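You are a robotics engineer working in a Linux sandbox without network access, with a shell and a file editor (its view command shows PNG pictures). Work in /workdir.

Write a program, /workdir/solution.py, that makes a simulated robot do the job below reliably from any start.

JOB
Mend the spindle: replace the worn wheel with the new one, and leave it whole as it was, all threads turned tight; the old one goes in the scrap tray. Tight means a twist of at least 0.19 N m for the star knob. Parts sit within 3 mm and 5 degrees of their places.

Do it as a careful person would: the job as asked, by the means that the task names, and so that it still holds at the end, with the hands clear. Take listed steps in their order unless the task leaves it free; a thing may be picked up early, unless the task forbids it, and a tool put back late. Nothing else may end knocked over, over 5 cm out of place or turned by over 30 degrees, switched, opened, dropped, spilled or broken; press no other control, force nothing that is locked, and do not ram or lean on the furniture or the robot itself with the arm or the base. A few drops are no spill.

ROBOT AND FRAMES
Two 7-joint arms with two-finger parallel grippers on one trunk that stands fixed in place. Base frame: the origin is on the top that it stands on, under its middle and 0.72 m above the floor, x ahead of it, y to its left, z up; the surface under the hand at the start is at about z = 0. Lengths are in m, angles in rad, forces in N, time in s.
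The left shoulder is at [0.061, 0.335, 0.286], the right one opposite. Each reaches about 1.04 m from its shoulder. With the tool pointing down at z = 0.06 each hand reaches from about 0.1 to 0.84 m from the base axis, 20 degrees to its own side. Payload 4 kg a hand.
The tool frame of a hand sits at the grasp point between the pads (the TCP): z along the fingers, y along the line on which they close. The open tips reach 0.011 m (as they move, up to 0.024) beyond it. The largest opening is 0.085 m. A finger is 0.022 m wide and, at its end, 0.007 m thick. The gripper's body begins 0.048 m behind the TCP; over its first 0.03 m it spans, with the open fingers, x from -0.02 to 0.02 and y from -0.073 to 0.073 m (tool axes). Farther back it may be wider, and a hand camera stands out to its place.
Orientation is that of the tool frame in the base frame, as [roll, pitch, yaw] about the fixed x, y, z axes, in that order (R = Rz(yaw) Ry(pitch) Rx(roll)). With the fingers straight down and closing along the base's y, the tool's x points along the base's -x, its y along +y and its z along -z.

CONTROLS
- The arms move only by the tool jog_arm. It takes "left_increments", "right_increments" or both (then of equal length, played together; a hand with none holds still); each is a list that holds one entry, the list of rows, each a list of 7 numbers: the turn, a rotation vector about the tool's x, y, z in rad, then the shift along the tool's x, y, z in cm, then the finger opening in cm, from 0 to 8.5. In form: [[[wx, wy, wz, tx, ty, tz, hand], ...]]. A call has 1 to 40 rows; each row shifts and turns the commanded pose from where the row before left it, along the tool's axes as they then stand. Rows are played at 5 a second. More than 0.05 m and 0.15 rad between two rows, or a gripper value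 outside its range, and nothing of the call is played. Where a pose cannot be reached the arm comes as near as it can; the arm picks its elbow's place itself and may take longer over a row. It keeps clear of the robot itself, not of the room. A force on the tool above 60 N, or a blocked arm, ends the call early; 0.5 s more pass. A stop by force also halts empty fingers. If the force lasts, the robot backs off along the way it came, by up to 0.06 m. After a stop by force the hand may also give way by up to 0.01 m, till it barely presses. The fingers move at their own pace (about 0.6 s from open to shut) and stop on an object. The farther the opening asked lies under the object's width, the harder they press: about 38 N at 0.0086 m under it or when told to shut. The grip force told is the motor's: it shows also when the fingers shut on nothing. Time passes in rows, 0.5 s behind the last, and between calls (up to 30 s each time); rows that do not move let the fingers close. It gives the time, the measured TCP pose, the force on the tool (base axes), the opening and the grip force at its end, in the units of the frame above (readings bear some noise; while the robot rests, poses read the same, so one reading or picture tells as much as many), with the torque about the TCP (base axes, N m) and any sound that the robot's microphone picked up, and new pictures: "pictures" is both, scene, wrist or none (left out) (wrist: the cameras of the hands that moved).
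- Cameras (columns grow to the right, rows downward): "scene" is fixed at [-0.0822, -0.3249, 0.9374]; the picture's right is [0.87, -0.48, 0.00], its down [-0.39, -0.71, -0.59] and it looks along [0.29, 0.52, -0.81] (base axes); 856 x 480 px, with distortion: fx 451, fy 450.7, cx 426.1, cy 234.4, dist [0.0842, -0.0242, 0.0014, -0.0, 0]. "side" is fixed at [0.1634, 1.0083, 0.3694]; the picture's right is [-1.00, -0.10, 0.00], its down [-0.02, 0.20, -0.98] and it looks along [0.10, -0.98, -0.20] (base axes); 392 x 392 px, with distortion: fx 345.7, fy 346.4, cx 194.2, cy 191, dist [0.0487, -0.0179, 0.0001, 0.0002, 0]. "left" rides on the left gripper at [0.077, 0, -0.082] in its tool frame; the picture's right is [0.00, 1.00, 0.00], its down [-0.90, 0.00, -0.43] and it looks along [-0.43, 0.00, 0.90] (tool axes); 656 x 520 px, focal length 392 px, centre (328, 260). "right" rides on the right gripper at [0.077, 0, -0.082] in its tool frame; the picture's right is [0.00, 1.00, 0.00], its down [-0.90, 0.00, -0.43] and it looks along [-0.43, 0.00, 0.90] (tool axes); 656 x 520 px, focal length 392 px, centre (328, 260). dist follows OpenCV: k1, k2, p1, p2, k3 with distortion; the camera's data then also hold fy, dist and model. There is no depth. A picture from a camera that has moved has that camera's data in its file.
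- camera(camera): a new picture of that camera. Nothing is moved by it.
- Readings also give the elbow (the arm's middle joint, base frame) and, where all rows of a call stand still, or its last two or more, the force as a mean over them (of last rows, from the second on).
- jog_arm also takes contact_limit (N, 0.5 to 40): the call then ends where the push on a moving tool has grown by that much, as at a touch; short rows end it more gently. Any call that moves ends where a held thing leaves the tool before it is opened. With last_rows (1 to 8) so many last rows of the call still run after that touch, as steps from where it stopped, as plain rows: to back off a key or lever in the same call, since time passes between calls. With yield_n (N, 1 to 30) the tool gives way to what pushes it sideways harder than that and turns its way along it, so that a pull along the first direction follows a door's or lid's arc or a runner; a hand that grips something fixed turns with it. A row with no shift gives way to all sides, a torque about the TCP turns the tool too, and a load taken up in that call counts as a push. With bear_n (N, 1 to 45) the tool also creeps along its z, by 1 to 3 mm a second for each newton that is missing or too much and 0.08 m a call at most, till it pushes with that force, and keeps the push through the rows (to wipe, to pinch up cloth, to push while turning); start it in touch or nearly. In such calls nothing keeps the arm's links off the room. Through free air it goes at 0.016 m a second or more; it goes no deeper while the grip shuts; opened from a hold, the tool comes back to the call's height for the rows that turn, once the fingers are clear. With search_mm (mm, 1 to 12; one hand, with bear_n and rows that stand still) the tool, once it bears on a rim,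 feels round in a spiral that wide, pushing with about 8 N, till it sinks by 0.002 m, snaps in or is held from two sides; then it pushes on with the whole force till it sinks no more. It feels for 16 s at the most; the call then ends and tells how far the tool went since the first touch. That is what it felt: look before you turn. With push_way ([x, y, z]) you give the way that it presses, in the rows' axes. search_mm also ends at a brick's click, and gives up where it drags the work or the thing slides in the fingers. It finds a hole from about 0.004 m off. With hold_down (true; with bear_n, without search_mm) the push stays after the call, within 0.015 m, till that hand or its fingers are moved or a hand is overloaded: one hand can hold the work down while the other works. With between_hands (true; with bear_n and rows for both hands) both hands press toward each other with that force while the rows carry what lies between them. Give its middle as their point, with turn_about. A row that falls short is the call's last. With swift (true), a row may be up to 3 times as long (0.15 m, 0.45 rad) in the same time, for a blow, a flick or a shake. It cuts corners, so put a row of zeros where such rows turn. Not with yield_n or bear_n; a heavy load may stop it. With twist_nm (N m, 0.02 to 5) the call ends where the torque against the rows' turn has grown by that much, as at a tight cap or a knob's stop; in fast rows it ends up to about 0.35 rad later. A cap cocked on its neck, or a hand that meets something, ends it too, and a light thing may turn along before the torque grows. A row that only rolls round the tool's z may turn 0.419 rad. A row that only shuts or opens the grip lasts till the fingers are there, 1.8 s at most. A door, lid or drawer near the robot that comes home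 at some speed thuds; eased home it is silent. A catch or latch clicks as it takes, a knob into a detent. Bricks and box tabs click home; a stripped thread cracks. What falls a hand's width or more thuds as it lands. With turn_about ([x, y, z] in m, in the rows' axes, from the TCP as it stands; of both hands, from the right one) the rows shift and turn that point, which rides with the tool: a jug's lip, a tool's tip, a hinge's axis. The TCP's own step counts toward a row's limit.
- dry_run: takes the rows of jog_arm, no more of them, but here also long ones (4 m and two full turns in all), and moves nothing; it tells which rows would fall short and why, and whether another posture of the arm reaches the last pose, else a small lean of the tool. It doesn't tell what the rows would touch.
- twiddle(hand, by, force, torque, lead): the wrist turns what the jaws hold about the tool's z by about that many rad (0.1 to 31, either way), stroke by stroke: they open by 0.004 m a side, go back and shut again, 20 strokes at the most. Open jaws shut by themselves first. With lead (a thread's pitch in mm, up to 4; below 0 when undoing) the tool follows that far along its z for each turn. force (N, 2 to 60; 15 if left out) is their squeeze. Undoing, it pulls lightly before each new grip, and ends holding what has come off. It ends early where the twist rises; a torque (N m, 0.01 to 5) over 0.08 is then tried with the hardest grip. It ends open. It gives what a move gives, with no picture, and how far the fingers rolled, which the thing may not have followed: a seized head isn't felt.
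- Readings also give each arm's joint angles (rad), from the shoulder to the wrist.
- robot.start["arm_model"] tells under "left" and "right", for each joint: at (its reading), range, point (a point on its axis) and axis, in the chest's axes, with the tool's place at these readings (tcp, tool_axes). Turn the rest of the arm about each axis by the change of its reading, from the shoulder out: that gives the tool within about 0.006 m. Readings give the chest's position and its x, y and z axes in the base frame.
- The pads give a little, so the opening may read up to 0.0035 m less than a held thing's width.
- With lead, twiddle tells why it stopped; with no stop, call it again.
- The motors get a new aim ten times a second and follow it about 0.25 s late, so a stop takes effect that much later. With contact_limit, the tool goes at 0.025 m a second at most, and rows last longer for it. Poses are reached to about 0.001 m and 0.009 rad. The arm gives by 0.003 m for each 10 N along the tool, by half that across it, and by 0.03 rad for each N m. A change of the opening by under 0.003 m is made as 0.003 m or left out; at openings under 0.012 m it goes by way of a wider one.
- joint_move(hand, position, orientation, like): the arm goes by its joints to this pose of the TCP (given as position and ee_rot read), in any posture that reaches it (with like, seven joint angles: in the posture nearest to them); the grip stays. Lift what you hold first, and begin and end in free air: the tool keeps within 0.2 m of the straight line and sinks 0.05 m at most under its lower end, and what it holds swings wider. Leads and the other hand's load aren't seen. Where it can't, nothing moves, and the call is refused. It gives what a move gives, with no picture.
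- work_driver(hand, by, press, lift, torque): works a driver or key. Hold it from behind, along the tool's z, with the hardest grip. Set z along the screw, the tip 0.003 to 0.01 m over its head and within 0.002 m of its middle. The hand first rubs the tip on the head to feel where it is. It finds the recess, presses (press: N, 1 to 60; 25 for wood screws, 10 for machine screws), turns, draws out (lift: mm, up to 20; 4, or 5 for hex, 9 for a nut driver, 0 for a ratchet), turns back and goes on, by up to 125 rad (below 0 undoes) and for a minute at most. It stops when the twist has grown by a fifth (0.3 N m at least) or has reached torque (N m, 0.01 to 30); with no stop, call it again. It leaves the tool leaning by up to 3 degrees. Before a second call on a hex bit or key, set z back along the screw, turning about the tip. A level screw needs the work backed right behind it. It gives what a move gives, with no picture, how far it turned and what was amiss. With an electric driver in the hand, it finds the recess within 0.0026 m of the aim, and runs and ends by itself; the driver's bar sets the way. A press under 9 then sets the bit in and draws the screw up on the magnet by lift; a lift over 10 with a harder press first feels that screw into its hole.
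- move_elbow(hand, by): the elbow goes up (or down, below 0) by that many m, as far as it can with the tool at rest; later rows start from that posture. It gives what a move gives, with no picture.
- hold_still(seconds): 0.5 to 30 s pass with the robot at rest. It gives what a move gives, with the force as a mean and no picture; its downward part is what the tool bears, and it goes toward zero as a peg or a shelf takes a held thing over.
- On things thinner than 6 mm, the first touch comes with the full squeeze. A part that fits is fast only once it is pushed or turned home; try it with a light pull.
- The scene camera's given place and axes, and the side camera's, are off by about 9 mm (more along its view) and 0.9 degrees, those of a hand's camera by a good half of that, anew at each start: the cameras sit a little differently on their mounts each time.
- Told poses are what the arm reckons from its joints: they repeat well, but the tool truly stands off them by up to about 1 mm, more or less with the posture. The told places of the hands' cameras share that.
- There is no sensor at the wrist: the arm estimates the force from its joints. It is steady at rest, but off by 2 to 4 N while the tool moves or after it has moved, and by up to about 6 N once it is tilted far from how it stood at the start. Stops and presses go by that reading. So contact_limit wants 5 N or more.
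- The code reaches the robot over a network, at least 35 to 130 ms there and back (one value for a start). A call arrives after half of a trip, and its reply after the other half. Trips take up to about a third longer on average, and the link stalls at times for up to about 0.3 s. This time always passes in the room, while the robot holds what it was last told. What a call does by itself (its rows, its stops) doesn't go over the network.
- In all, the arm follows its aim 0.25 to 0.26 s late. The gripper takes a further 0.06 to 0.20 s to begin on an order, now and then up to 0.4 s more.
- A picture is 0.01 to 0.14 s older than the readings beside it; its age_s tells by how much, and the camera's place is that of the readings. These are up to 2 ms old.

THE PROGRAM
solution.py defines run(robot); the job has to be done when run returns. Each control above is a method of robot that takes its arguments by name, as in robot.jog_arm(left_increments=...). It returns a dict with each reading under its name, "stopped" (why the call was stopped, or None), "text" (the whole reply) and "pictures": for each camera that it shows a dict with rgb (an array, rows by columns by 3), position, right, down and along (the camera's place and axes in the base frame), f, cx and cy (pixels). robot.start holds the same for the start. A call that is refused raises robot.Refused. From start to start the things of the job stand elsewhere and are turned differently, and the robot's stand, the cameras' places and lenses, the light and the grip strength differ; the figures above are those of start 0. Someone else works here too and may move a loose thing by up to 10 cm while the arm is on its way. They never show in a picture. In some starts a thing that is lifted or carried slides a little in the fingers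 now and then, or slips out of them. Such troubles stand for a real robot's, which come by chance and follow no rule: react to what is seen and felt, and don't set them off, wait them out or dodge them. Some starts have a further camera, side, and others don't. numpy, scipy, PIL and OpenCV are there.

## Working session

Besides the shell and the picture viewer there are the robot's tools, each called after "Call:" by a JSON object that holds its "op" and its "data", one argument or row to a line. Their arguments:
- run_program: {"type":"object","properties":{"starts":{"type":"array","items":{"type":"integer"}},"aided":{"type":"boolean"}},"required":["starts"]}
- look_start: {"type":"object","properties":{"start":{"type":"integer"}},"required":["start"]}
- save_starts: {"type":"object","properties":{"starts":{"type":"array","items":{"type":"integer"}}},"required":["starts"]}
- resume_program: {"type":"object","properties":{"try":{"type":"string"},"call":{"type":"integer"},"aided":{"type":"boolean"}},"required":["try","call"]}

Start 0 reads:
time_s: 0.0
left_position: [0.478, 0.4525, 0.361]
left_ee_rot: [3.14, 0.002, 3.142]
left_contact_force: [0.0, 0.0, 0.0]
left_torque: [0.0, 0.0, 0.0]
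left_grip_width: 0.0852
left_grasp_force: 0.0
left_joint angles: [0.18, 0.321, 0.681, 1.356, -0.199, 1.531, -2.66]
left_elbow: [0.196, 0.312, 0.684]
right_position: [0.3758, -0.0192, 0.328]
right_ee_rot: [3.14, 0.002, 3.14]
right_contact_force: [0.0, 0.0, 0.0]
right_torque: [0.0, 0.0, 0.0]
right_grip_width: 0.0852
right_grasp_force: 0.0
right_joint angles: [0.723, 0.323, -0.075, 1.401, 0.024, 1.417, 2.344]
right_elbow: [0.163, -0.2458, 0.685]
chest position: [0.0001, -0.0, 0.2858]
chest axes: [[1.0, -0.0004, 0.0], [0.0004, 1.0, 0.0], [0.0, 0.0, 1.0]]
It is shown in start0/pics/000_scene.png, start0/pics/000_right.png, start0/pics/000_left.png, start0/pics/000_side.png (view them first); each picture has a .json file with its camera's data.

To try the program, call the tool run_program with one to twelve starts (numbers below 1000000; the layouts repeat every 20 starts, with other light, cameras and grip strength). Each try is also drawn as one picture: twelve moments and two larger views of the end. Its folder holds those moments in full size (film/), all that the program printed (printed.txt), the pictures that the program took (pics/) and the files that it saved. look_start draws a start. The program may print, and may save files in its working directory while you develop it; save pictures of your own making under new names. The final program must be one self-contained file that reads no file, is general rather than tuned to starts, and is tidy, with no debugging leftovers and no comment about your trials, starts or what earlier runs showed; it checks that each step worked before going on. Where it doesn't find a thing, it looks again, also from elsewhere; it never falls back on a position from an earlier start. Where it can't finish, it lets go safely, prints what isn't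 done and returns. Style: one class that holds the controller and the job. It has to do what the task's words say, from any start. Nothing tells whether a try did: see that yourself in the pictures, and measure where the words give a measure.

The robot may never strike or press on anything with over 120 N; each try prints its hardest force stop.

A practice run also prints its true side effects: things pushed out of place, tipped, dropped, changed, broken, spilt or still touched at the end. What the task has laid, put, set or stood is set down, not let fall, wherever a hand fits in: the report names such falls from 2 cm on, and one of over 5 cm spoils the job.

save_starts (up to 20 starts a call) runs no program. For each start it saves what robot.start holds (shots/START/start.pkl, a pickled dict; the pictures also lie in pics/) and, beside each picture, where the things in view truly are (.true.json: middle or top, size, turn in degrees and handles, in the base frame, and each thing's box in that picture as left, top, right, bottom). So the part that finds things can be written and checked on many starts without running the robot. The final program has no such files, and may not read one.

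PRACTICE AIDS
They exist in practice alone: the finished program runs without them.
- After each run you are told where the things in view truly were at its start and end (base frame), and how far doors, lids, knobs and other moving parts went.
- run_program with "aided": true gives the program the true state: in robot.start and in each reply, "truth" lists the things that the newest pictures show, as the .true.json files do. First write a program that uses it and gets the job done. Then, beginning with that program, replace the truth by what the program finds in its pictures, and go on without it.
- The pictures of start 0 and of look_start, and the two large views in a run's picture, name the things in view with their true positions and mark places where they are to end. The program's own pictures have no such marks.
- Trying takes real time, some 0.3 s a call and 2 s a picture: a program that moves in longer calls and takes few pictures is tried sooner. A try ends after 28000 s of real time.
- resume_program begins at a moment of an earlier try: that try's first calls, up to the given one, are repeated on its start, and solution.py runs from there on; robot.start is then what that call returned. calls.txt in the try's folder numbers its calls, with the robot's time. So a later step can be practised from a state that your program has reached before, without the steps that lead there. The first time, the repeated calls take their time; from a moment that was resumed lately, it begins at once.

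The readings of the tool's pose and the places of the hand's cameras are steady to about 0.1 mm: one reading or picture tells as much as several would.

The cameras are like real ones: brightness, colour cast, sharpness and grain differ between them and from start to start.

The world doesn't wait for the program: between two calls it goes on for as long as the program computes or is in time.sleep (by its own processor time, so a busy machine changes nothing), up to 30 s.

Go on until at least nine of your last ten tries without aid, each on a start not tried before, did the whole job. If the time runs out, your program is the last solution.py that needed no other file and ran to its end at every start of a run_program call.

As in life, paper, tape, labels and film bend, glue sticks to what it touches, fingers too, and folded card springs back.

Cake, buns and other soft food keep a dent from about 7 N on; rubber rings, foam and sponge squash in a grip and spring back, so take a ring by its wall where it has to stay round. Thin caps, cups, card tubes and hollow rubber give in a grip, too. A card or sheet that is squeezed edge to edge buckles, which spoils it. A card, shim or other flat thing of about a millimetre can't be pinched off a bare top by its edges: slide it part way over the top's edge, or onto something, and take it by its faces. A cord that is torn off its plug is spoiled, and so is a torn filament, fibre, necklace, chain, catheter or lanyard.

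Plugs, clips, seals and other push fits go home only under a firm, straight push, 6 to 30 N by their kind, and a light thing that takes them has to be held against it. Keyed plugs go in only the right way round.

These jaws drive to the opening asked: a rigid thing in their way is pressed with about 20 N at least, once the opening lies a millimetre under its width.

```bash
cd /workdir; ls -laR . | head -50; for f in start0/pics/*.json; do echo $f; cat $f; echo; done; nproc; free -g; python3 -V
```

```text
.:
total 16
drwxr-xr-x  4 agent agent 4096 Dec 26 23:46 .
drwxr-xr-x 22 root  root  4096 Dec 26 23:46 ..
drwxr-xr-x  2 agent agent 4096 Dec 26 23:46 pics
drwxr-xr-x  3 agent agent 4096 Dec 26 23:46 start0

./pics:
total 8
drwxr-xr-x 2 agent agent 4096 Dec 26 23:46 .
drwxr-xr-x 4 agent agent 4096 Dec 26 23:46 ..

./start0:
total 12
drwxr-xr-x 3 agent agent 4096 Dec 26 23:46 .
drwxr-xr-x 4 agent agent 4096 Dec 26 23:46 ..
drwxr-xr-x 2 agent agent 4096 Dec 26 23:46 pics

./start0/pics:
total 1548
drwxr-xr-x 2 agent agent   4096 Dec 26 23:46 .
drwxr-xr-x 3 agent agent   4096 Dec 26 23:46 ..
-rw-r--r-- 1 agent agent    196 Jan  1  1970 000_left.json
-rw-r--r-- 1 agent agent 447622 Jan  1  1970 000_left.png
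-rw-r--r-- 1 agent agent    193 Jan  1  1970 000_right.json
-rw-r--r-- 1 agent agent 384004 Jan  1  1970 000_right.png
-rw-r--r-- 1 agent agent    276 Jan  1  1970 000_scene.json
-rw-r--r-- 1 agent agent 493728 Jan  1  1970 000_scene.png
-rw-r--r-- 1 agent agent    277 Jan  1  1970 000_side.json
-rw-r--r-- 1 agent agent 226123 Jan  1  1970 000_side.png
start0/pics/000_left.json
{"position": [0.4008, 0.4523, 0.4422], "right": [-0.0007, 1.0, 0.0037], "down": [0.9023, -0.0009, 0.4309], "along": [0.4309, 0.0036, -0.9023], "f": 392.3, "cx": 328.0, "cy": 260.0, "age_s": 0.039}
start0/pics/000_right.json
{"position": [0.2999, -0.0197, 0.4093], "right": [0.0007, 1.0, 0.002], "down": [0.9023, -0.0016, 0.431], "along": [0.431, 0.0015, -0.9023], "f": 392.3, "cx": 328.0, "cy": 260.0, "age_s": 0.021}
start0/pics/000_scene.json
{"position": [-0.0822, -0.3249, 0.9374], "right": [0.8746, -0.4848, 0.0], "down": [-0.3917, -0.7066, -0.5893], "along": [0.2857, 0.5154, -0.8079], "f": 451.0, "cx": 426.1, "cy": 234.4, "fy": 450.7, "dist": [0.0842, -0.0242, 0.0014, -0.0, 0], "model": "radial", "age_s": 0.029}
start0/pics/000_side.json
{"position": [0.1634, 1.0083, 0.3694], "right": [-0.9951, -0.0988, 0.0], "down": [-0.0195, 0.1968, -0.9803], "along": [0.0968, -0.9755, -0.1978], "f": 345.7, "cx": 194.2, "cy": 191.0, "fy": 346.4, "dist": [0.0487, -0.0179, 0.0001, 0.0002, 0], "model": "radial", "age_s": 0.039}
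2
               total        used        free      shared  buff/cache   available
Mem:               3           0           3           0           0           3
Swap:              0           0           0
Python 3.13.15
```

View /workdir/start0/pics/000_scene.png

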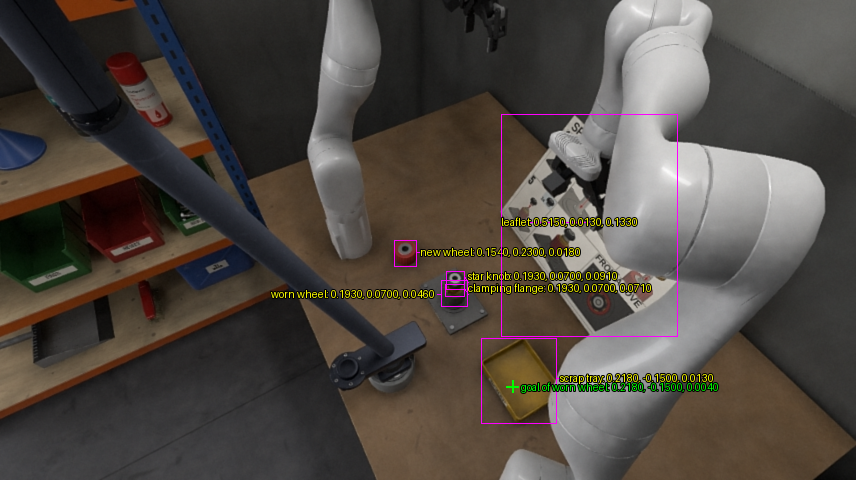

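View /workdir/start0/pics/000_right.png

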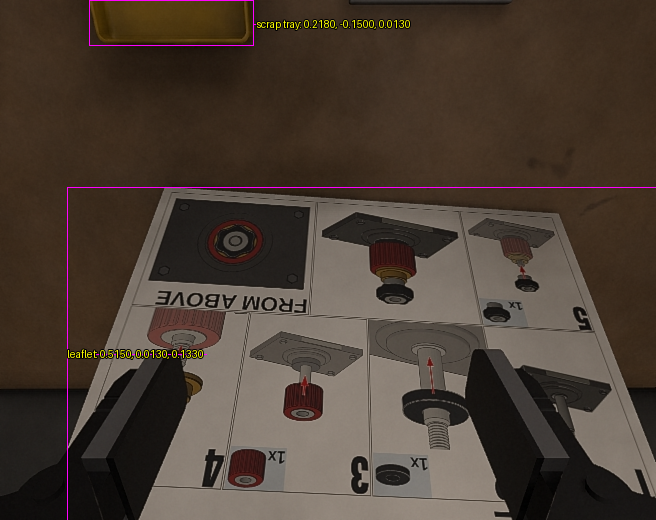

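View /workdir/start0/pics/000_left.png

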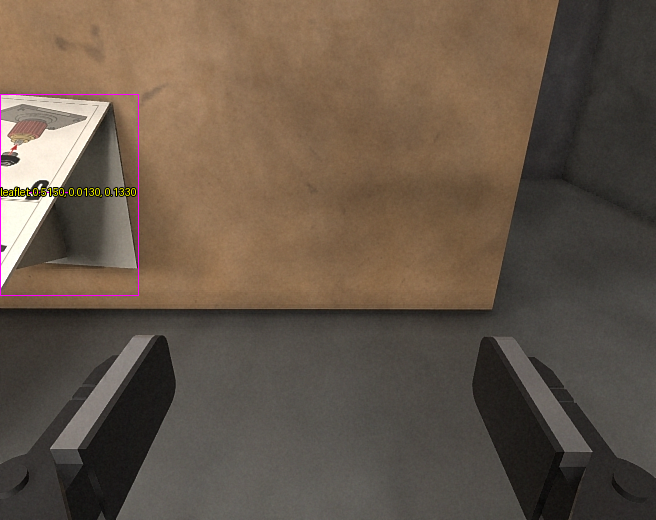

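View /workdir/start0/pics/000_side.png

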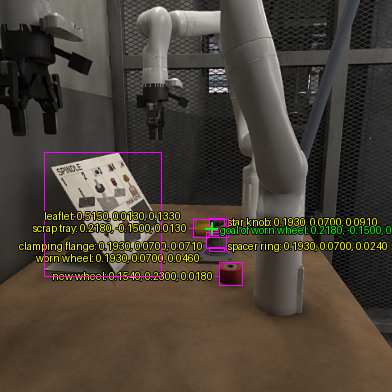

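Call:
{"op": "save_starts", "data": {
  "starts": [0,1,2,3,4,5,6,7,8,9,10,11,12,13,14,15,16,17,18,19]
}}

```text
shots/0: start.pkl, pics/000_scene.true.json, pics/000_right.true.json, pics/000_left.true.json, pics/000_side.true.json
shots/1: start.pkl, pics/000_scene.true.json, pics/000_right.true.json, pics/000_left.true.json, pics/000_side.true.json
shots/2: start.pkl, pics/000_scene.true.json, pics/000_right.true.json, pics/000_left.true.json, pics/000_side.true.json
shots/3: start.pkl, pics/000_scene.true.json, pics/000_right.true.json, pics/000_left.true.json, pics/000_side.true.json
shots/4: start.pkl, pics/000_scene.true.json, pics/000_right.true.json, pics/000_left.true.json, pics/000_side.true.json
shots/5: start.pkl, pics/000_scene.true.json, pics/000_right.true.json, pics/000_left.true.json, pics/000_side.true.json
shots/6: start.pkl, pics/000_scene.true.json, pics/000_right.true.json, pics/000_left.true.json, pics/000_side.true.json
shots/7: start.pkl, pics/000_scene.true.json, pics/000_right.true.json, pics/000_left.true.json, pics/000_side.true.json
shots/8: start.pkl, pics/000_scene.true.json, pics/000_right.true.json, pics/000_left.true.json, pics/000_side.true.json
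shots/9: start.pkl, pics/000_scene.true.json, pics/000_right.true.json, pics/000_left.true.json, pics/000_side.true.json
shots/10: start.pkl, pics/000_scene.true.json, pics/000_right.true.json, pics/000_left.true.json, pics/000_side.true.json
shots/11: start.pkl, pics/000_scene.true.json, pics/000_right.true.json, pics/000_left.true.json, pics/000_side.true.json
shots/12: start.pkl, pics/000_scene.true.json, pics/000_right.true.json, pics/000_left.true.json, pics/000_side.true.json
shots/13: start.pkl, pics/000_scene.true.json, pics/000_right.true.json, pics/000_left.true.json, pics/000_side.true.json
shots/14: start.pkl, pics/000_scene.true.json, pics/000_right.true.json, pics/000_left.true.json, pics/000_side.true.json
shots/15: start.pkl, pics/000_scene.true.json, pics/000_right.true.json, pics/000_left.true.json, pics/000_side.true.json
shots/16: start.pkl, pics/000_scene.true.json, pics/000_right.true.json, pics/000_left.true.json, pics/000_side.true.json
shots/17: start.pkl, pics/000_scene.true.json, pics/000_right.true.json, pics/000_left.true.json, pics/000_side.true.json
shots/18: start.pkl, pics/000_scene.true.json, pics/000_right.true.json, pics/000_left.true.json, pics/000_side.true.json
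shots/19: start.pkl, pics/000_scene.true.json, pics/000_right.true.json, pics/000_left.true.json, pics/000_side.true.json
```

```bash
cd /workdir; ls shots/0 shots/0/pics; for f in shots/0/pics/*.true.json; do echo $f; cat $f; echo; done; python3 -c "
import pickle
s=pickle.load(open('shots/0/start.pkl','rb'))
for k,v in s.items():
    if k=='pictures':
        for c,p in v.items(): print(c,{a:(b if a!='rgb' else b.shape) for a,b in p.items()})
    else: print(k,repr(v))
"
```

```text
shots/0:
pics
start.pkl

shots/0/pics:
000_left.json
000_left.png
000_left.true.json
000_right.json
000_right.png
000_right.true.json
000_scene.json
000_scene.png
000_scene.true.json
000_side.json
000_side.png
000_side.true.json
shots/0/pics/000_left.true.json
{"time_s": 0.0, "things": [{"name": "spacer ring", "centre": [0.193, 0.07, 0.024], "size": [0.042, 0.042, 0.008], "yaw": -90.0, "tilt": 0, "foot_top_z": [0.02, 0.028]}, {"name": "new wheel", "centre": [0.154, 0.23, 0.018], "size": [0.054, 0.054, 0.036], "yaw": 78.0, "tilt": 0, "foot_top_z": [0.0, 0.036]}, {"name": "clamping flange", "centre": [0.193, 0.07, 0.071], "size": [0.042, 0.042, 0.013], "yaw": -90.0, "tilt": 0, "foot_top_z": [0.064, 0.077]}, {"name": "star knob", "centre": [0.193, 0.07, 0.091], "size": [0.041, 0.041, 0.026], "yaw": -90.0, "tilt": 0, "foot_top_z": [0.078, 0.104]}, {"name": "worn wheel", "centre": [0.193, 0.07, 0.046], "size": [0.054, 0.054, 0.036], "yaw": -90.0, "tilt": 0, "foot_top_z": [0.028, 0.064]}, {"name": "scrap tray", "top": [0.218, -0.15, 0.004], "size": [0.12, 0.1], "yaw": -90.0}, {"name": "leaflet", "centre": [0.515, 0.013, 0.133], "size": [0.42, 0.193, 0.265], "yaw": -94.0, "tilt": 0, "foot_top_z": [0.0, 0.265], "box": [0, 94, 138, 295]}, {"name": "scrap tray", "centre": [0.218, -0.15, 0.013], "size":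 [0.13, 0.11, 0.025], "yaw": -90.0, "tilt": 0, "foot_top_z": [0.0, 0.025]}]}
shots/0/pics/000_right.true.json
{"time_s": 0.0, "things": [{"name": "spacer ring", "centre": [0.193, 0.07, 0.024], "size": [0.042, 0.042, 0.008], "yaw": -90.0, "tilt": 0, "foot_top_z": [0.02, 0.028]}, {"name": "new wheel", "centre": [0.154, 0.23, 0.018], "size": [0.054, 0.054, 0.036], "yaw": 78.0, "tilt": 0, "foot_top_z": [0.0, 0.036]}, {"name": "clamping flange", "centre": [0.193, 0.07, 0.071], "size": [0.042, 0.042, 0.013], "yaw": -90.0, "tilt": 0, "foot_top_z": [0.064, 0.077]}, {"name": "star knob", "centre": [0.193, 0.07, 0.091], "size": [0.041, 0.041, 0.026], "yaw": -90.0, "tilt": 0, "foot_top_z": [0.078, 0.104]}, {"name": "worn wheel", "centre": [0.193, 0.07, 0.046], "size": [0.054, 0.054, 0.036], "yaw": -90.0, "tilt": 0, "foot_top_z": [0.028, 0.064]}, {"name": "scrap tray", "top": [0.218, -0.15, 0.004], "size": [0.12, 0.1], "yaw": -90.0}, {"name": "leaflet", "centre": [0.515, 0.013, 0.133], "size": [0.42, 0.193, 0.265], "yaw": -94.0, "tilt": 0, "foot_top_z": [0.0, 0.265], "box": [67, 187, 656, 520]}, {"name": "scrap tray", "centre": [0.218, -0.15, 0.013], "size": [0.13, 0.11, 0.025], "yaw": -90.0, "tilt": 0, "foot_top_z": [0.0, 0.025], "box": [89, 0, 253, 45]}]}
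shots/0/pics/000_scene.true.json
{"time_s": 0.0, "things": [{"name": "spacer ring", "centre": [0.193, 0.07, 0.024], "size": [0.042, 0.042, 0.008], "yaw": -90.0, "tilt": 0, "foot_top_z": [0.02, 0.028]}, {"name": "new wheel", "centre": [0.154, 0.23, 0.018], "size": [0.054, 0.054, 0.036], "yaw": 78.0, "tilt": 0, "foot_top_z": [0.0, 0.036], "box": [394, 240, 416, 266]}, {"name": "clamping flange", "centre": [0.193, 0.07, 0.071], "size": [0.042, 0.042, 0.013], "yaw": -90.0, "tilt": 0, "foot_top_z": [0.064, 0.077], "box": [445, 284, 464, 296]}, {"name": "star knob", "centre": [0.193, 0.07, 0.091], "size": [0.041, 0.041, 0.026], "yaw": -90.0, "tilt": 0, "foot_top_z": [0.078, 0.104], "box": [446, 271, 464, 289]}, {"name": "worn wheel", "centre": [0.193, 0.07, 0.046], "size": [0.054, 0.054, 0.036], "yaw": -90.0, "tilt": 0, "foot_top_z": [0.028, 0.064], "box": [441, 280, 467, 306]}, {"name": "scrap tray", "top": [0.218, -0.15, 0.004], "size": [0.12, 0.1], "yaw": -90.0}, {"name": "leaflet", "centre": [0.515, 0.013, 0.133], "size": [0.42, 0.193, 0.265], "yaw": -94.0, "tilt": 0, "foot_top_z": [0.0, 0.265], "box": [501, 114, 677, 336]}, {"name": "scrap tray", "centre": [0.218, -0.15, 0.013], "size": [0.13, 0.11, 0.025], "yaw": -90.0, "tilt": 0, "foot_top_z": [0.0, 0.025], "box": [481, 338, 556, 423]}]}
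shots/0/pics/000_side.true.json
{"time_s": 0.0, "things": [{"name": "spacer ring", "centre": [0.193, 0.07, 0.024], "size": [0.042, 0.042, 0.008], "yaw": -90.0, "tilt": 0, "foot_top_z": [0.02, 0.028], "box": [209, 247, 224, 251]}, {"name": "new wheel", "centre": [0.154, 0.23, 0.018], "size": [0.054, 0.054, 0.036], "yaw": 78.0, "tilt": 0, "foot_top_z": [0.0, 0.036], "box": [219, 262, 242, 285]}, {"name": "clamping flange", "centre": [0.193, 0.07, 0.071], "size": [0.042, 0.042, 0.013], "yaw": -90.0, "tilt": 0, "foot_top_z": [0.064, 0.077], "box": [209, 228, 223, 235]}, {"name": "star knob", "centre": [0.193, 0.07, 0.091], "size": [0.041, 0.041, 0.026], "yaw": -90.0, "tilt": 0, "foot_top_z": [0.078, 0.104], "box": [209, 218, 224, 230]}, {"name": "worn wheel", "centre": [0.193, 0.07, 0.046], "size": [0.054, 0.054, 0.036], "yaw": -90.0, "tilt": 0, "foot_top_z": [0.028, 0.064], "box": [206, 232, 226, 248]}, {"name": "scrap tray", "top": [0.218, -0.15, 0.004], "size": [0.12, 0.1], "yaw": -90.0}, {"name": "leaflet", "centre": [0.515, 0.013, 0.133], "size": [0.42, 0.193, 0.265], "yaw": -94.0, "tilt": 0, "foot_top_z": [0.0, 0.265], "box": [44, 152, 161, 276]}, {"name": "scrap tray", "centre": [0.218, -0.15, 0.013], "size": [0.13, 0.11, 0.025], "yaw": -90.0, "tilt": 0, "foot_top_z": [0.0, 0.025], "box": [193, 219, 228, 237]}]}
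stopped None
text 'time_s: 0.0\nleft_position: [0.478, 0.4525, 0.361]\nleft_ee_rot: [3.14, 0.002, 3.142]\nleft_contact_force: [0.0, 0.0, 0.0]\nleft_torque: [0.0, 0.0, 0.0]\nleft_grip_width: 0.0852\nleft_grasp_force: 0.0\nleft_joint angles: [0.18, 0.321, 0.681, 1.356, -0.199, 1.531, -2.66]\nleft_elbow: [0.196, 0.312, 0.684]\nright_position: [0.3758, -0.0192, 0.328]\nright_ee_rot: [3.14, 0.002, 3.14]\nright_contact_force: [0.0, 0.0, 0.0]\nright_torque: [0.0, 0.0, 0.0]\nright_grip_width: 0.0852\nright_grasp_force: 0.0\nright_joint angles: [0.723, 0.323, -0.075, 1.401, 0.024, 1.417, 2.344]\nright_elbow: [0.163, -0.2458, 0.685]\nchest position: [0.0001, -0.0, 0.2858]\nchest axes: [[1.0, -0.0004, 0.0], [0.0004, 1.0, 0.0], [0.0, 0.0, 1.0]]'
time_s 0.0
left_position [0.478, 0.4525, 0.361]
left_ee_rot [3.14, 0.002, 3.142]
left_contact_force [0.0, 0.0, 0.0]
left_torque [0.0, 0.0, 0.0]
left_grip_width 0.0852
left_grasp_force 0.0
left_joint angles [0.18, 0.321, 0.681, 1.356, -0.199, 1.531, -2.66]
left_elbow [0.196, 0.312, 0.684]
right_position [0.3758, -0.0192, 0.328]
right_ee_rot [3.14, 0.002, 3.14]
right_contact_force [0.0, 0.0, 0.0]
right_torque [0.0, 0.0, 0.0]
right_grip_width 0.0852
right_grasp_force 0.0
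right_joint angles [0.723, 0.323, -0.075, 1.401, 0.024, 1.417, 2.344]
right_elbow [0.163, -0.2458, 0.685]
chest position [0.0001, -0.0, 0.2858]
chest axes [[1.0, -0.0004, 0.0], [0.0004, 1.0, 0.0], [0.0, 0.0, 1.0]]
scene {'position': array([-0.0822, -0.3249,  0.9374]), 'right': array([ 0.8746, -0.4848,  0.    ]), 'down': array([-0.3917, -0.7066, -0.5893]), 'along': array([ 0.2857,  0.5154, -0.8079]), 'f': 451.0, 'cx': 426.1, 'cy': 234.4, 'fy': 450.7, 'dist': array([ 0.0842, -0.0242,  0.0014, -0.    ,  0.    ]), 'model': 'radial', 'age_s': 0.029, 'rgb': (480, 856, 3)}
right {'position': array([ 0.2999, -0.0197,  0.4093]), 'right': array([7.e-04, 1.e+00, 2.e-03]), 'down': array([ 0.9023, -0.0016,  0.431 ]), 'along': array([ 0.431 ,  0.0015, -0.9023]), 'f': 392.3, 'cx': 328.0, 'cy': 260.0, 'age_s': 0.021, 'rgb': (520, 656, 3)}
left {'position': array([0.4008, 0.4523, 0.4422]), 'right': array([-7.0e-04,  1.0e+00,  3.7e-03]), 'down': array([ 9.023e-01, -9.000e-04,  4.309e-01]), 'along': array([ 0.4309,  0.0036, -0.9023]), 'f': 392.3, 'cx': 328.0, 'cy': 260.0, 'age_s': 0.039, 'rgb': (520, 656, 3)}
side {'position': array([0.1634, 1.0083, 0.3694]), 'right': array([-0.9951, -0.0988,  0.    ]), 'down': array([-0.0195,  0.1968, -0.9803]), 'along': array([ 0.0968, -0.9755, -0.1978]), 'f': 345.7, 'cx': 194.2, 'cy': 191.0, 'fy': 346.4, 'dist': array([ 0.0487, -0.0179,  0.0001,  0.0002,  0.    ]), 'model': 'radial', 'age_s': 0.039, 'rgb': (392, 392, 3)}
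arm_model {'left': {'at': [0.18029, 0.32184, 0.67981, 1.3556, -0.19862, 1.531, -2.66041], 'range': [[-3.05433, 3.05433], [-2.19911, 2.19911], [-3.05433, 3.05433], [0.03491, 2.53073], [-3.05433, 3.05433], [-2.04204, 2.04204], [-3.05433, 3.05433]], 'point': [[0.06, 0.33, -0.1283], [0.061, 0.3353, 0.0], [0.1276, 0.3296, 0.1996], [0.1959, 0.3121, 0.3979], [0.3833, 0.403, 0.3888], [0.4772, 0.4519, 0.3848], [0.4775, 0.4522, 0.2173]], 'axis': [[0.0, 0.0, -1.0], [0.1793, 0.9838, 0.0], [0.3112, -0.0567, 0.9487], [-0.4473, 0.872, 0.1989], [0.8856, 0.4629, -0.0378], [-0.4631, 0.8863, 0.0017], [0.0011, 0.0025, -1.0]], 'slides': [False, False, False, False, False, False, False], 'tcp': [0.4776, 0.4525, 0.0753], 'tool_axes': [[-1.0, -0.0003, -0.0011], [-0.0003, 1.0, 0.0025], [0.0011, 0.0025, -1.0]]}, 'right': {'at': [0.72204, 0.32219, -0.07505, 1.4022, 0.02409, 1.41686, 2.3438], 'range': [[-3.05433, 3.05433], [-2.19911, 2.19911], [-3.05433, 3.05433], [0.03491, 2.53073], [-3.05433, 3.05433], [-2.04204, 2.04204], [-3.05433, 3.05433]], 'point': [[0.06, -0.33, -0.1283], [0.0636, -0.334, 0.0], [0.1178, -0.2948, 0.1996], [0.1632, -0.2463, 0.3993], [0.3027, -0.0945, 0.3677], [0.3757, -0.0195, 0.3516], [0.3758, -0.0192, 0.1842]], 'axis': [[0.0, 0.0, 1.0], [-0.6609, 0.7505, 0.0], [-0.2377, -0.2093, -0.9485], [-0.7124, 0.7014, 0.0237], [-0.6909, -0.7068, 0.1521], [-0.7151, 0.699, 0.0], [-0.0009, -0.0009, 1.0]], 'slides': [False, False, False, False, False, False, False], 'tcp': [0.3759, -0.0191, 0.0421], 'tool_axes': [[-1.0, 0.001, -0.0009], [0.001, 1.0, 0.0009], [0.0009, 0.0009, -1.0]]}}
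```

```bash
cd /workdir; cat > lst.py <<'E'
import pickle,json,sys,os
import numpy as np
for i in sorted(int(x) for x in os.listdir('shots')):
    s=pickle.load(open(f'shots/{i}/start.pkl','rb'))
    t=json.load(open(f'shots/{i}/pics/000_scene.true.json'))['things']
    print('==',i,list(s['pictures']),'L',s['left_position'],'R',s['right_position'],'chest',s['chest position'], 'scene',s['pictures']['scene']['position'], s['pictures']['scene']['rgb'].shape, s['pictures']['right']['rgb'].shape)
    for x in t:
        if 'centre' in x: print('   ',x['name'],x['centre'],x['size'],x['yaw'],x['foot_top_z'],'box' in x)
E
python3 lst.py
```

```text
== 0 ['scene', 'right', 'left', 'side'] L [0.478, 0.4525, 0.361] R [0.3758, -0.0192, 0.328] chest [0.0001, -0.0, 0.2858] scene [-0.0822 -0.3249  0.9374] (480, 856, 3) (520, 656, 3)
    spacer ring [0.193, 0.07, 0.024] [0.042, 0.042, 0.008] -90.0 [0.02, 0.028] False
    new wheel [0.154, 0.23, 0.018] [0.054, 0.054, 0.036] 78.0 [0.0, 0.036] True
    clamping flange [0.193, 0.07, 0.071] [0.042, 0.042, 0.013] -90.0 [0.064, 0.077] True
    star knob [0.193, 0.07, 0.091] [0.041, 0.041, 0.026] -90.0 [0.078, 0.104] True
    worn wheel [0.193, 0.07, 0.046] [0.054, 0.054, 0.036] -90.0 [0.028, 0.064] True
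    leaflet [0.515, 0.013, 0.133] [0.42, 0.193, 0.265] -94.0 [0.0, 0.265] True
    scrap tray [0.218, -0.15, 0.013] [0.13, 0.11, 0.025] -90.0 [0.0, 0.025] True
== 1 ['scene', 'right', 'left', 'side'] L [0.4534, -0.0802, 0.2856] R [0.4097, -0.4307, 0.3855] chest [-0.0, -0.0001, 0.2858] scene [-0.4262 -0.1776  1.0829] (480, 856, 3) (520, 656, 3)
    spacer ring [0.228, -0.168, 0.024] [0.042, 0.042, 0.008] -45.0 [0.02, 0.028] False
    new wheel [0.117, -0.02, 0.018] [0.054, 0.054, 0.036] 62.0 [0.0, 0.036] True
    clamping flange [0.228, -0.168, 0.071] [0.042, 0.042, 0.013] -45.0 [0.064, 0.077] True
    star knob [0.228, -0.168, 0.091] [0.041, 0.041, 0.026] -45.0 [0.078, 0.104] True
    worn wheel [0.228, -0.168, 0.046] [0.054, 0.054, 0.036] -45.0 [0.028, 0.064] True
    leaflet [0.421, -0.048, 0.133] [0.42, 0.193, 0.265] -39.0 [0.0, 0.265] True
    scrap tray [0.402, -0.305, 0.013] [0.13, 0.11, 0.025] -45.0 [0.0, 0.025] True
== 2 ['scene', 'right', 'left', 'side'] L [0.4307, 0.3864, 0.2801] R [0.3761, 0.0044, 0.3516] chest [-0.0001, -0.0001, 0.2856] scene [-0.3443  0.5121  0.7089] (480, 856, 3) (520, 656, 3)
    spacer ring [0.193, 0.07, 0.024] [0.042, 0.042, 0.008] -90.0 [0.02, 0.028] True
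    new wheel [0.155, 0.366, 0.018] [0.054, 0.054, 0.036] -24.0 [0.0, 0.036] True
    clamping flange [0.193, 0.07, 0.071] [0.042, 0.042, 0.013] -90.0 [0.064, 0.077] True
    star knob [0.193, 0.07, 0.091] [0.041, 0.041, 0.026] -90.0 [0.078, 0.104] True
    worn wheel [0.193, 0.07, 0.046] [0.054, 0.054, 0.036] -90.0 [0.028, 0.064] True
    leaflet [0.49, 0.023, 0.133] [0.42, 0.193, 0.265] -77.0 [0.0, 0.265] True
    scrap tray [0.218, -0.15, 0.013] [0.13, 0.11, 0.025] -90.0 [0.0, 0.025] True
== 3 ['scene', 'right', 'left', 'side'] L [0.3527, 0.1309, 0.3865] R [0.4711, -0.271, 0.2918] chest [0.0001, 0.0, 0.2859] scene [0.1044 0.6451 0.6066] (480, 856, 3) (520, 656, 3)
    spacer ring [0.243, -0.03, 0.024] [0.042, 0.042, 0.008] -90.0 [0.02, 0.028] True
    new wheel [0.236, 0.179, 0.018] [0.054, 0.054, 0.036] -80.0 [0.0, 0.036] True
    clamping flange [0.243, -0.03, 0.071] [0.042, 0.042, 0.013] -90.0 [0.064, 0.077] True
    star knob [0.243, -0.03, 0.091] [0.041, 0.041, 0.026] -90.0 [0.078, 0.104] True
    worn wheel [0.243, -0.03, 0.046] [0.054, 0.054, 0.036] -90.0 [0.028, 0.064] True
    scrap tray [0.268, -0.25, 0.013] [0.13, 0.11, 0.025] -90.0 [0.0, 0.025] True
    leaflet [0.536, 0.041, 0.133] [0.42, 0.193, 0.265] -99.0 [0.0, 0.265] True
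== 4 ['scene', 'right', 'left', 'side'] L [0.4439, 0.1204, 0.2883] R [0.4811, -0.2528, 0.3014] chest [0.0001, -0.0, 0.286] scene [ 0.0585 -0.4577  0.8517] (480, 856, 3) (520, 656, 3)
    spacer ring [0.243, 0.02, 0.024] [0.042, 0.042, 0.008] -90.0 [0.02, 0.028] False
    new wheel [0.363, 0.034, 0.018] [0.054, 0.054, 0.036] 88.0 [0.0, 0.036] True
    clamping flange [0.243, 0.02, 0.071] [0.042, 0.042, 0.013] -90.0 [0.064, 0.077] True
    star knob [0.243, 0.02, 0.091] [0.041, 0.041, 0.026] -90.0 [0.078, 0.104] True
    worn wheel [0.243, 0.02, 0.046] [0.054, 0.054, 0.036] -90.0 [0.028, 0.064] True
    leaflet [0.572, 0.084, 0.133] [0.42, 0.193, 0.265] -86.0 [0.0, 0.265] True
    scrap tray [0.268, -0.2, 0.013] [0.13, 0.11, 0.025] -90.0 [0.0, 0.025] True
== 5 ['scene', 'right', 'left', 'side'] L [0.456, 0.0611, 0.3631] R [0.3843, -0.2528, 0.3827] chest [-0.0001, 0.0001, 0.2859] scene [0.5907 0.4929 0.6159] (480, 856, 3) (520, 656, 3)
    spacer ring [0.243, -0.03, 0.024] [0.042, 0.042, 0.008] -90.0 [0.02, 0.028] True
    new wheel [0.276, 0.12, 0.018] [0.054, 0.054, 0.036] -37.0 [0.0, 0.036] True
    clamping flange [0.243, -0.03, 0.071] [0.042, 0.042, 0.013] -90.0 [0.064, 0.077] True
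    star knob [0.243, -0.03, 0.091] [0.041, 0.041, 0.026] -90.0 [0.078, 0.104] True
    worn wheel [0.243, -0.03, 0.046] [0.054, 0.054, 0.036] -90.0 [0.028, 0.064] True
    leaflet [0.526, 0.054, 0.133] [0.42, 0.193, 0.265] -82.0 [0.0, 0.265] True
    scrap tray [0.268, -0.25, 0.013] [0.13, 0.11, 0.025] -90.0 [0.0, 0.025] True
== 6 ['scene', 'right', 'left', 'side'] L [0.36, 0.109, 0.3741] R [0.4539, -0.2989, 0.3303] chest [0.0001, 0.0001, 0.2857] scene [-0.1632  0.3764  0.732 ] (480, 856, 3) (520, 656, 3)
    spacer ring [0.243, -0.03, 0.024] [0.042, 0.042, 0.008] -90.0 [0.02, 0.028] False
    new wheel [0.22, 0.145, 0.018] [0.054, 0.054, 0.036] 68.0 [0.0, 0.036] True
    clamping flange [0.243, -0.03, 0.071] [0.042, 0.042, 0.013] -90.0 [0.064, 0.077] True
    star knob [0.243, -0.03, 0.091] [0.041, 0.041, 0.026] -90.0 [0.078, 0.104] True
    worn wheel [0.243, -0.03, 0.046] [0.054, 0.054, 0.036] -90.0 [0.028, 0.064] True
    leaflet [0.573, -0.053, 0.133] [0.42, 0.193, 0.265] -89.0 [0.0, 0.265] True
    scrap tray [0.268, -0.25, 0.013] [0.13, 0.11, 0.025] -90.0 [0.0, 0.025] True
== 7 ['scene', 'right', 'left', 'side'] L [0.3979, 0.2282, 0.2947] R [0.4938, -0.2283, 0.3144] chest [0.0001, 0.0, 0.2858] scene [-0.2409 -0.4802  0.6071] (480, 856, 3) (520, 656, 3)
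    spacer ring [0.243, 0.02, 0.024] [0.042, 0.042, 0.008] -90.0 [0.02, 0.028] True
    new wheel [0.298, 0.22, 0.018] [0.054, 0.054, 0.036] 35.0 [0.0, 0.036] True
    clamping flange [0.243, 0.02, 0.071] [0.042, 0.042, 0.013] -90.0 [0.064, 0.077] True
    star knob [0.243, 0.02, 0.091] [0.041, 0.041, 0.026] -90.0 [0.078, 0.104] True
    worn wheel [0.243, 0.02, 0.046] [0.054, 0.054, 0.036] -90.0 [0.028, 0.064] True
    leaflet [0.535, 0.059, 0.133] [0.42, 0.193, 0.265] -94.0 [0.0, 0.265] True
    scrap tray [0.268, -0.2, 0.013] [0.13, 0.11, 0.025] -90.0 [0.0, 0.025] True
== 8 ['scene', 'right', 'left', 'side'] L [0.4256, 0.1744, 0.3564] R [0.4282, -0.1666, 0.3009] chest [0.0003, 0.0001, 0.2858] scene [-0.2119 -0.3416  0.77  ] (480, 856, 3) (520, 656, 3)
    spacer ring [0.243, 0.02, 0.024] [0.042, 0.042, 0.008] -90.0 [0.02, 0.028] False
    new wheel [0.221, 0.171, 0.018] [0.054, 0.054, 0.036] 52.0 [0.0, 0.036] True
    clamping flange [0.243, 0.02, 0.071] [0.042, 0.042, 0.013] -90.0 [0.064, 0.077] True
    star knob [0.243, 0.02, 0.091] [0.041, 0.041, 0.026] -90.0 [0.078, 0.104] True
    worn wheel [0.243, 0.02, 0.046] [0.054, 0.054, 0.036] -90.0 [0.028, 0.064] True
    leaflet [0.519, -0.071, 0.133] [0.42, 0.193, 0.265] -107.0 [0.0, 0.265] True
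    scrap tray [0.268, -0.2, 0.013] [0.13, 0.11, 0.025] -90.0 [0.0, 0.025] True
== 9 ['scene', 'right', 'left', 'side'] L [0.452, 0.0866, 0.3356] R [0.465, -0.2821, 0.3562] chest [0.0, 0.0, 0.2857] scene [-0.0875  0.41    0.7677] (480, 856, 3) (520, 656, 3)
    spacer ring [0.243, 0.02, 0.024] [0.042, 0.042, 0.008] -90.0 [0.02, 0.028] False
    new wheel [0.158, -0.028, 0.018] [0.054, 0.054, 0.036] 72.0 [0.0, 0.036] True
    clamping flange [0.243, 0.02, 0.071] [0.042, 0.042, 0.013] -90.0 [0.064, 0.077] True
    star knob [0.243, 0.02, 0.091] [0.041, 0.041, 0.026] -90.0 [0.078, 0.104] True
    worn wheel [0.243, 0.02, 0.046] [0.054, 0.054, 0.036] -90.0 [0.028, 0.064] True
    leaflet [0.509, -0.068, 0.133] [0.42, 0.193, 0.265] -103.0 [0.0, 0.265] True
    scrap tray [0.268, -0.2, 0.013] [0.13, 0.11, 0.025] -90.0 [0.0, 0.025] True
== 10 ['scene', 'right', 'left', 'side'] L [0.4407, 0.4015, 0.3884] R [0.3676, -0.081, 0.3499] chest [-0.0001, 0.0001, 0.2859] scene [0.3888 0.6761 0.823 ] (480, 856, 3) (520, 656, 3)
    new wheel [0.321, 0.217, 0.018] [0.054, 0.054, 0.036] 8.0 [0.0, 0.036] True
    clamping flange [0.193, 0.07, 0.071] [0.042, 0.042, 0.013] -90.0 [0.064, 0.077] True
    star knob [0.193, 0.07, 0.091] [0.041, 0.041, 0.026] -90.0 [0.078, 0.104] True
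    worn wheel [0.193, 0.07, 0.046] [0.054, 0.054, 0.036] -90.0 [0.028, 0.064] True
    leaflet [0.504, 0.023, 0.133] [0.42, 0.193, 0.265] -84.0 [0.0, 0.265] True
    scrap tray [0.218, -0.15, 0.013] [0.13, 0.11, 0.025] -90.0 [0.0, 0.025] True
== 11 ['scene', 'right', 'left', 'side'] L [0.4169, 0.1938, 0.373] R [0.3587, -0.1142, 0.3789] chest [0.0, -0.0002, 0.2858] scene [0.1167 0.8708 0.908 ] (480, 856, 3) (520, 656, 3)
    spacer ring [0.243, 0.02, 0.024] [0.042, 0.042, 0.008] -90.0 [0.02, 0.028] False
    new wheel [0.338, 0.23, 0.018] [0.054, 0.054, 0.036] 73.0 [0.0, 0.036] True
    clamping flange [0.243, 0.02, 0.071] [0.042, 0.042, 0.013] -90.0 [0.064, 0.077] True
    star knob [0.243, 0.02, 0.091] [0.041, 0.041, 0.026] -90.0 [0.078, 0.104] True
    worn wheel [0.243, 0.02, 0.046] [0.054, 0.054, 0.036] -90.0 [0.028, 0.064] True
    leaflet [0.561, -0.081, 0.133] [0.42, 0.193, 0.265] -101.0 [0.0, 0.265] True
    scrap tray [0.268, -0.2, 0.013] [0.13, 0.11, 0.025] -90.0 [0.0, 0.025] True
== 12 ['scene', 'right', 'left', 'side'] L [0.4199, 0.1887, 0.377] R [0.4204, -0.1869, 0.3554] chest [-0.0, -0.0001, 0.286] scene [0.0244 0.3858 0.8374] (480, 856, 3) (520, 656, 3)
    spacer ring [0.243, 0.02, 0.024] [0.042, 0.042, 0.008] -90.0 [0.02, 0.028] False
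    new wheel [0.356, 0.151, 0.018] [0.054, 0.054, 0.036] -1.0 [0.0, 0.036] True
    clamping flange [0.243, 0.02, 0.071] [0.042, 0.042, 0.013] -90.0 [0.064, 0.077] True
    star knob [0.243, 0.02, 0.091] [0.041, 0.041, 0.026] -90.0 [0.078, 0.104] True
    worn wheel [0.243, 0.02, 0.046] [0.054, 0.054, 0.036] -90.0 [0.028, 0.064] True
    leaflet [0.539, 0.003, 0.133] [0.42, 0.193, 0.265] -91.0 [0.0, 0.265] True
    scrap tray [0.268, -0.2, 0.013] [0.13, 0.11, 0.025] -90.0 [0.0, 0.025] True
== 13 ['scene', 'right', 'left', 'side'] L [0.3659, 0.0888, 0.3374] R [0.4676, -0.2774, 0.3359] chest [0.0001, 0.0002, 0.286] scene [-0.0077 -0.461   0.8616] (480, 856, 3) (520, 656, 3)
    spacer ring [0.243, -0.03, 0.024] [0.042, 0.042, 0.008] -90.0 [0.02, 0.028] False
    new wheel [0.374, 0.029, 0.018] [0.054, 0.054, 0.036] -81.0 [0.0, 0.036] True
    clamping flange [0.243, -0.03, 0.071] [0.042, 0.042, 0.013] -90.0 [0.064, 0.077] True
    star knob [0.243, -0.03, 0.091] [0.041, 0.041, 0.026] -90.0 [0.078, 0.104] True
    worn wheel [0.243, -0.03, 0.046] [0.054, 0.054, 0.036] -90.0 [0.028, 0.064] True
    leaflet [0.548, 0.033, 0.133] [0.42, 0.193, 0.265] -92.0 [0.0, 0.265] True
    scrap tray [0.268, -0.25, 0.013] [0.13, 0.11, 0.025] -90.0 [0.0, 0.025] True
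== 14 ['scene', 'right', 'left', 'side'] L [0.4148, 0.1984, 0.3258] R [0.4307, -0.1584, 0.3223] chest [0.0001, 0.0, 0.2858] scene [-0.1253  0.2922  0.834 ] (480, 856, 3) (520, 656, 3)
    spacer ring [0.193, 0.02, 0.024] [0.042, 0.042, 0.008] -90.0 [0.02, 0.028] False
    new wheel [0.28, 0.185, 0.018] [0.054, 0.054, 0.036] -25.0 [0.0, 0.036] True
    clamping flange [0.193, 0.02, 0.071] [0.042, 0.042, 0.013] -90.0 [0.064, 0.077] True
    star knob [0.193, 0.02, 0.091] [0.041, 0.041, 0.026] -90.0 [0.078, 0.104] True
    worn wheel [0.193, 0.02, 0.046] [0.054, 0.054, 0.036] -90.0 [0.028, 0.064] True
    leaflet [0.522, 0.029, 0.133] [0.42, 0.193, 0.265] -84.0 [0.0, 0.265] True
    scrap tray [0.218, -0.2, 0.013] [0.13, 0.11, 0.025] -90.0 [0.0, 0.025] True
== 15 ['scene', 'right', 'left', 'side'] L [0.4509, 0.0906, 0.3033] R [0.3653, -0.2798, 0.3427] chest [0.0001, -0.0001, 0.2858] scene [-0.0415 -0.5793  0.7309] (480, 856, 3) (520, 656, 3)
    spacer ring [0.243, -0.03, 0.024] [0.042, 0.042, 0.008] -90.0 [0.02, 0.028] False
    new wheel [0.353, 0.129, 0.018] [0.054, 0.054, 0.036] 97.0 [0.0, 0.036] True
    clamping flange [0.243, -0.03, 0.071] [0.042, 0.042, 0.013] -90.0 [0.064, 0.077] True
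    star knob [0.243, -0.03, 0.091] [0.041, 0.041, 0.026] -90.0 [0.078, 0.104] True
    worn wheel [0.243, -0.03, 0.046] [0.054, 0.054, 0.036] -90.0 [0.028, 0.064] True
    leaflet [0.536, 0.082, 0.133] [0.42, 0.193, 0.265] -81.0 [0.0, 0.265] True
    scrap tray [0.268, -0.25, 0.013] [0.13, 0.11, 0.025] -90.0 [0.0, 0.025] True
== 16 ['scene', 'right', 'left', 'side'] L [0.4113, 0.2069, 0.3529] R [0.4337, -0.1528, 0.3239] chest [0.0, -0.0, 0.286] scene [-0.1787  0.3467  0.8301] (480, 856, 3) (520, 656, 3)
    spacer ring [0.243, 0.02, 0.024] [0.042, 0.042, 0.008] -90.0 [0.02, 0.028] False
    new wheel [0.274, 0.31, 0.018] [0.054, 0.054, 0.036] -110.0 [0.0, 0.036] True
    clamping flange [0.243, 0.02, 0.071] [0.042, 0.042, 0.013] -90.0 [0.064, 0.077] True
    star knob [0.243, 0.02, 0.091] [0.041, 0.041, 0.026] -90.0 [0.078, 0.104] True
    worn wheel [0.243, 0.02, 0.046] [0.054, 0.054, 0.036] -90.0 [0.028, 0.064] True
    leaflet [0.53, 0.008, 0.133] [0.42, 0.193, 0.265] -75.0 [0.0, 0.265] True
    scrap tray [0.268, -0.2, 0.013] [0.13, 0.11, 0.025] -90.0 [0.0, 0.025] True
== 17 ['scene', 'right', 'left', 'side'] L [0.4277, 0.1681, 0.3547] R [0.4309, -0.1611, 0.3534] chest [-0.0002, 0.0001, 0.2858] scene [-0.2595 -0.2695  0.7686] (480, 856, 3) (520, 656, 3)
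    spacer ring [0.243, 0.02, 0.024] [0.042, 0.042, 0.008] -90.0 [0.02, 0.028] False
    new wheel [0.217, 0.158, 0.018] [0.054, 0.054, 0.036] -37.0 [0.0, 0.036] True
    clamping flange [0.243, 0.02, 0.071] [0.042, 0.042, 0.013] -90.0 [0.064, 0.077] True
    star knob [0.243, 0.02, 0.091] [0.041, 0.041, 0.026] -90.0 [0.078, 0.104] True
    worn wheel [0.243, 0.02, 0.046] [0.054, 0.054, 0.036] -90.0 [0.028, 0.064] True
    leaflet [0.509, -0.059, 0.133] [0.42, 0.193, 0.265] -107.0 [0.0, 0.265] True
    scrap tray [0.268, -0.2, 0.013] [0.13, 0.11, 0.025] -90.0 [0.0, 0.025] True
== 18 ['scene', 'right', 'left', 'side'] L [0.4412, 0.1299, 0.3129] R [0.4873, -0.24, 0.3262] chest [0.0001, -0.0001, 0.2858] scene [-0.3021 -0.3313  0.8416] (480, 856, 3) (520, 656, 3)
    spacer ring [0.243, 0.02, 0.024] [0.042, 0.042, 0.008] -90.0 [0.02, 0.028] False
    new wheel [0.108, 0.04, 0.018] [0.054, 0.054, 0.036] 64.0 [0.0, 0.036] True
    clamping flange [0.243, 0.02, 0.071] [0.042, 0.042, 0.013] -90.0 [0.064, 0.077] True
    star knob [0.243, 0.02, 0.091] [0.041, 0.041, 0.026] -90.0 [0.078, 0.104] True
    worn wheel [0.243, 0.02, 0.046] [0.054, 0.054, 0.036] -90.0 [0.028, 0.064] True
    leaflet [0.548, 0.049, 0.133] [0.42, 0.193, 0.265] -102.0 [0.0, 0.265] True
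    scrap tray [0.268, -0.2, 0.013] [0.13, 0.11, 0.025] -90.0 [0.0, 0.025] True
== 19 ['scene', 'right', 'left', 'side'] L [0.4342, 0.15, 0.301] R [0.4465, -0.3103, 0.3218] chest [-0.0, 0.0, 0.2858] scene [-0.4074  0.4728  0.6891] (480, 856, 3) (520, 656, 3)
    spacer ring [0.193, -0.03, 0.024] [0.042, 0.042, 0.008] -90.0 [0.02, 0.028] True
    new wheel [0.063, 0.222, 0.018] [0.054, 0.054, 0.036] -42.0 [0.0, 0.036] True
    clamping flange [0.193, -0.03, 0.071] [0.042, 0.042, 0.013] -90.0 [0.064, 0.077] True
    star knob [0.193, -0.03, 0.091] [0.041, 0.041, 0.026] -90.0 [0.078, 0.104] True
    worn wheel [0.193, -0.03, 0.046] [0.054, 0.054, 0.036] -90.0 [0.028, 0.064] True
    leaflet [0.503, -0.022, 0.133] [0.42, 0.193, 0.265] -87.0 [0.0, 0.265] True
    scrap tray [0.218, -0.25, 0.013] [0.13, 0.11, 0.025] -90.0 [0.0, 0.025] True
```

```bash
cd /workdir; cat > mont.py <<'E'
import pickle,sys
import numpy as np, cv2
def mont(cam,idx,name,cols):
    ims=[]
    for i in idx:
        s=pickle.load(open(f'shots/{i}/start.pkl','rb'))
        im=s['pictures'][cam]['rgb'][:,:,::-1].copy()
        cv2.putText(im,str(i),(5,25),0,0.9,(0,255,255),2)
        ims.append(im)
    rows=[np.hstack(ims[k:k+cols]) for k in range(0,len(ims),cols)]
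    cv2.imwrite(name,np.vstack(rows))
mont('scene',range(0,6),'m_scene0.png',2)
mont('scene',range(6,12),'m_scene1.png',2)
mont('scene',range(12,20),'m_scene2.png',2)
mont('side',range(0,20),'m_side.png',5)
E
python3 mont.py
```

```text
(no output)
```

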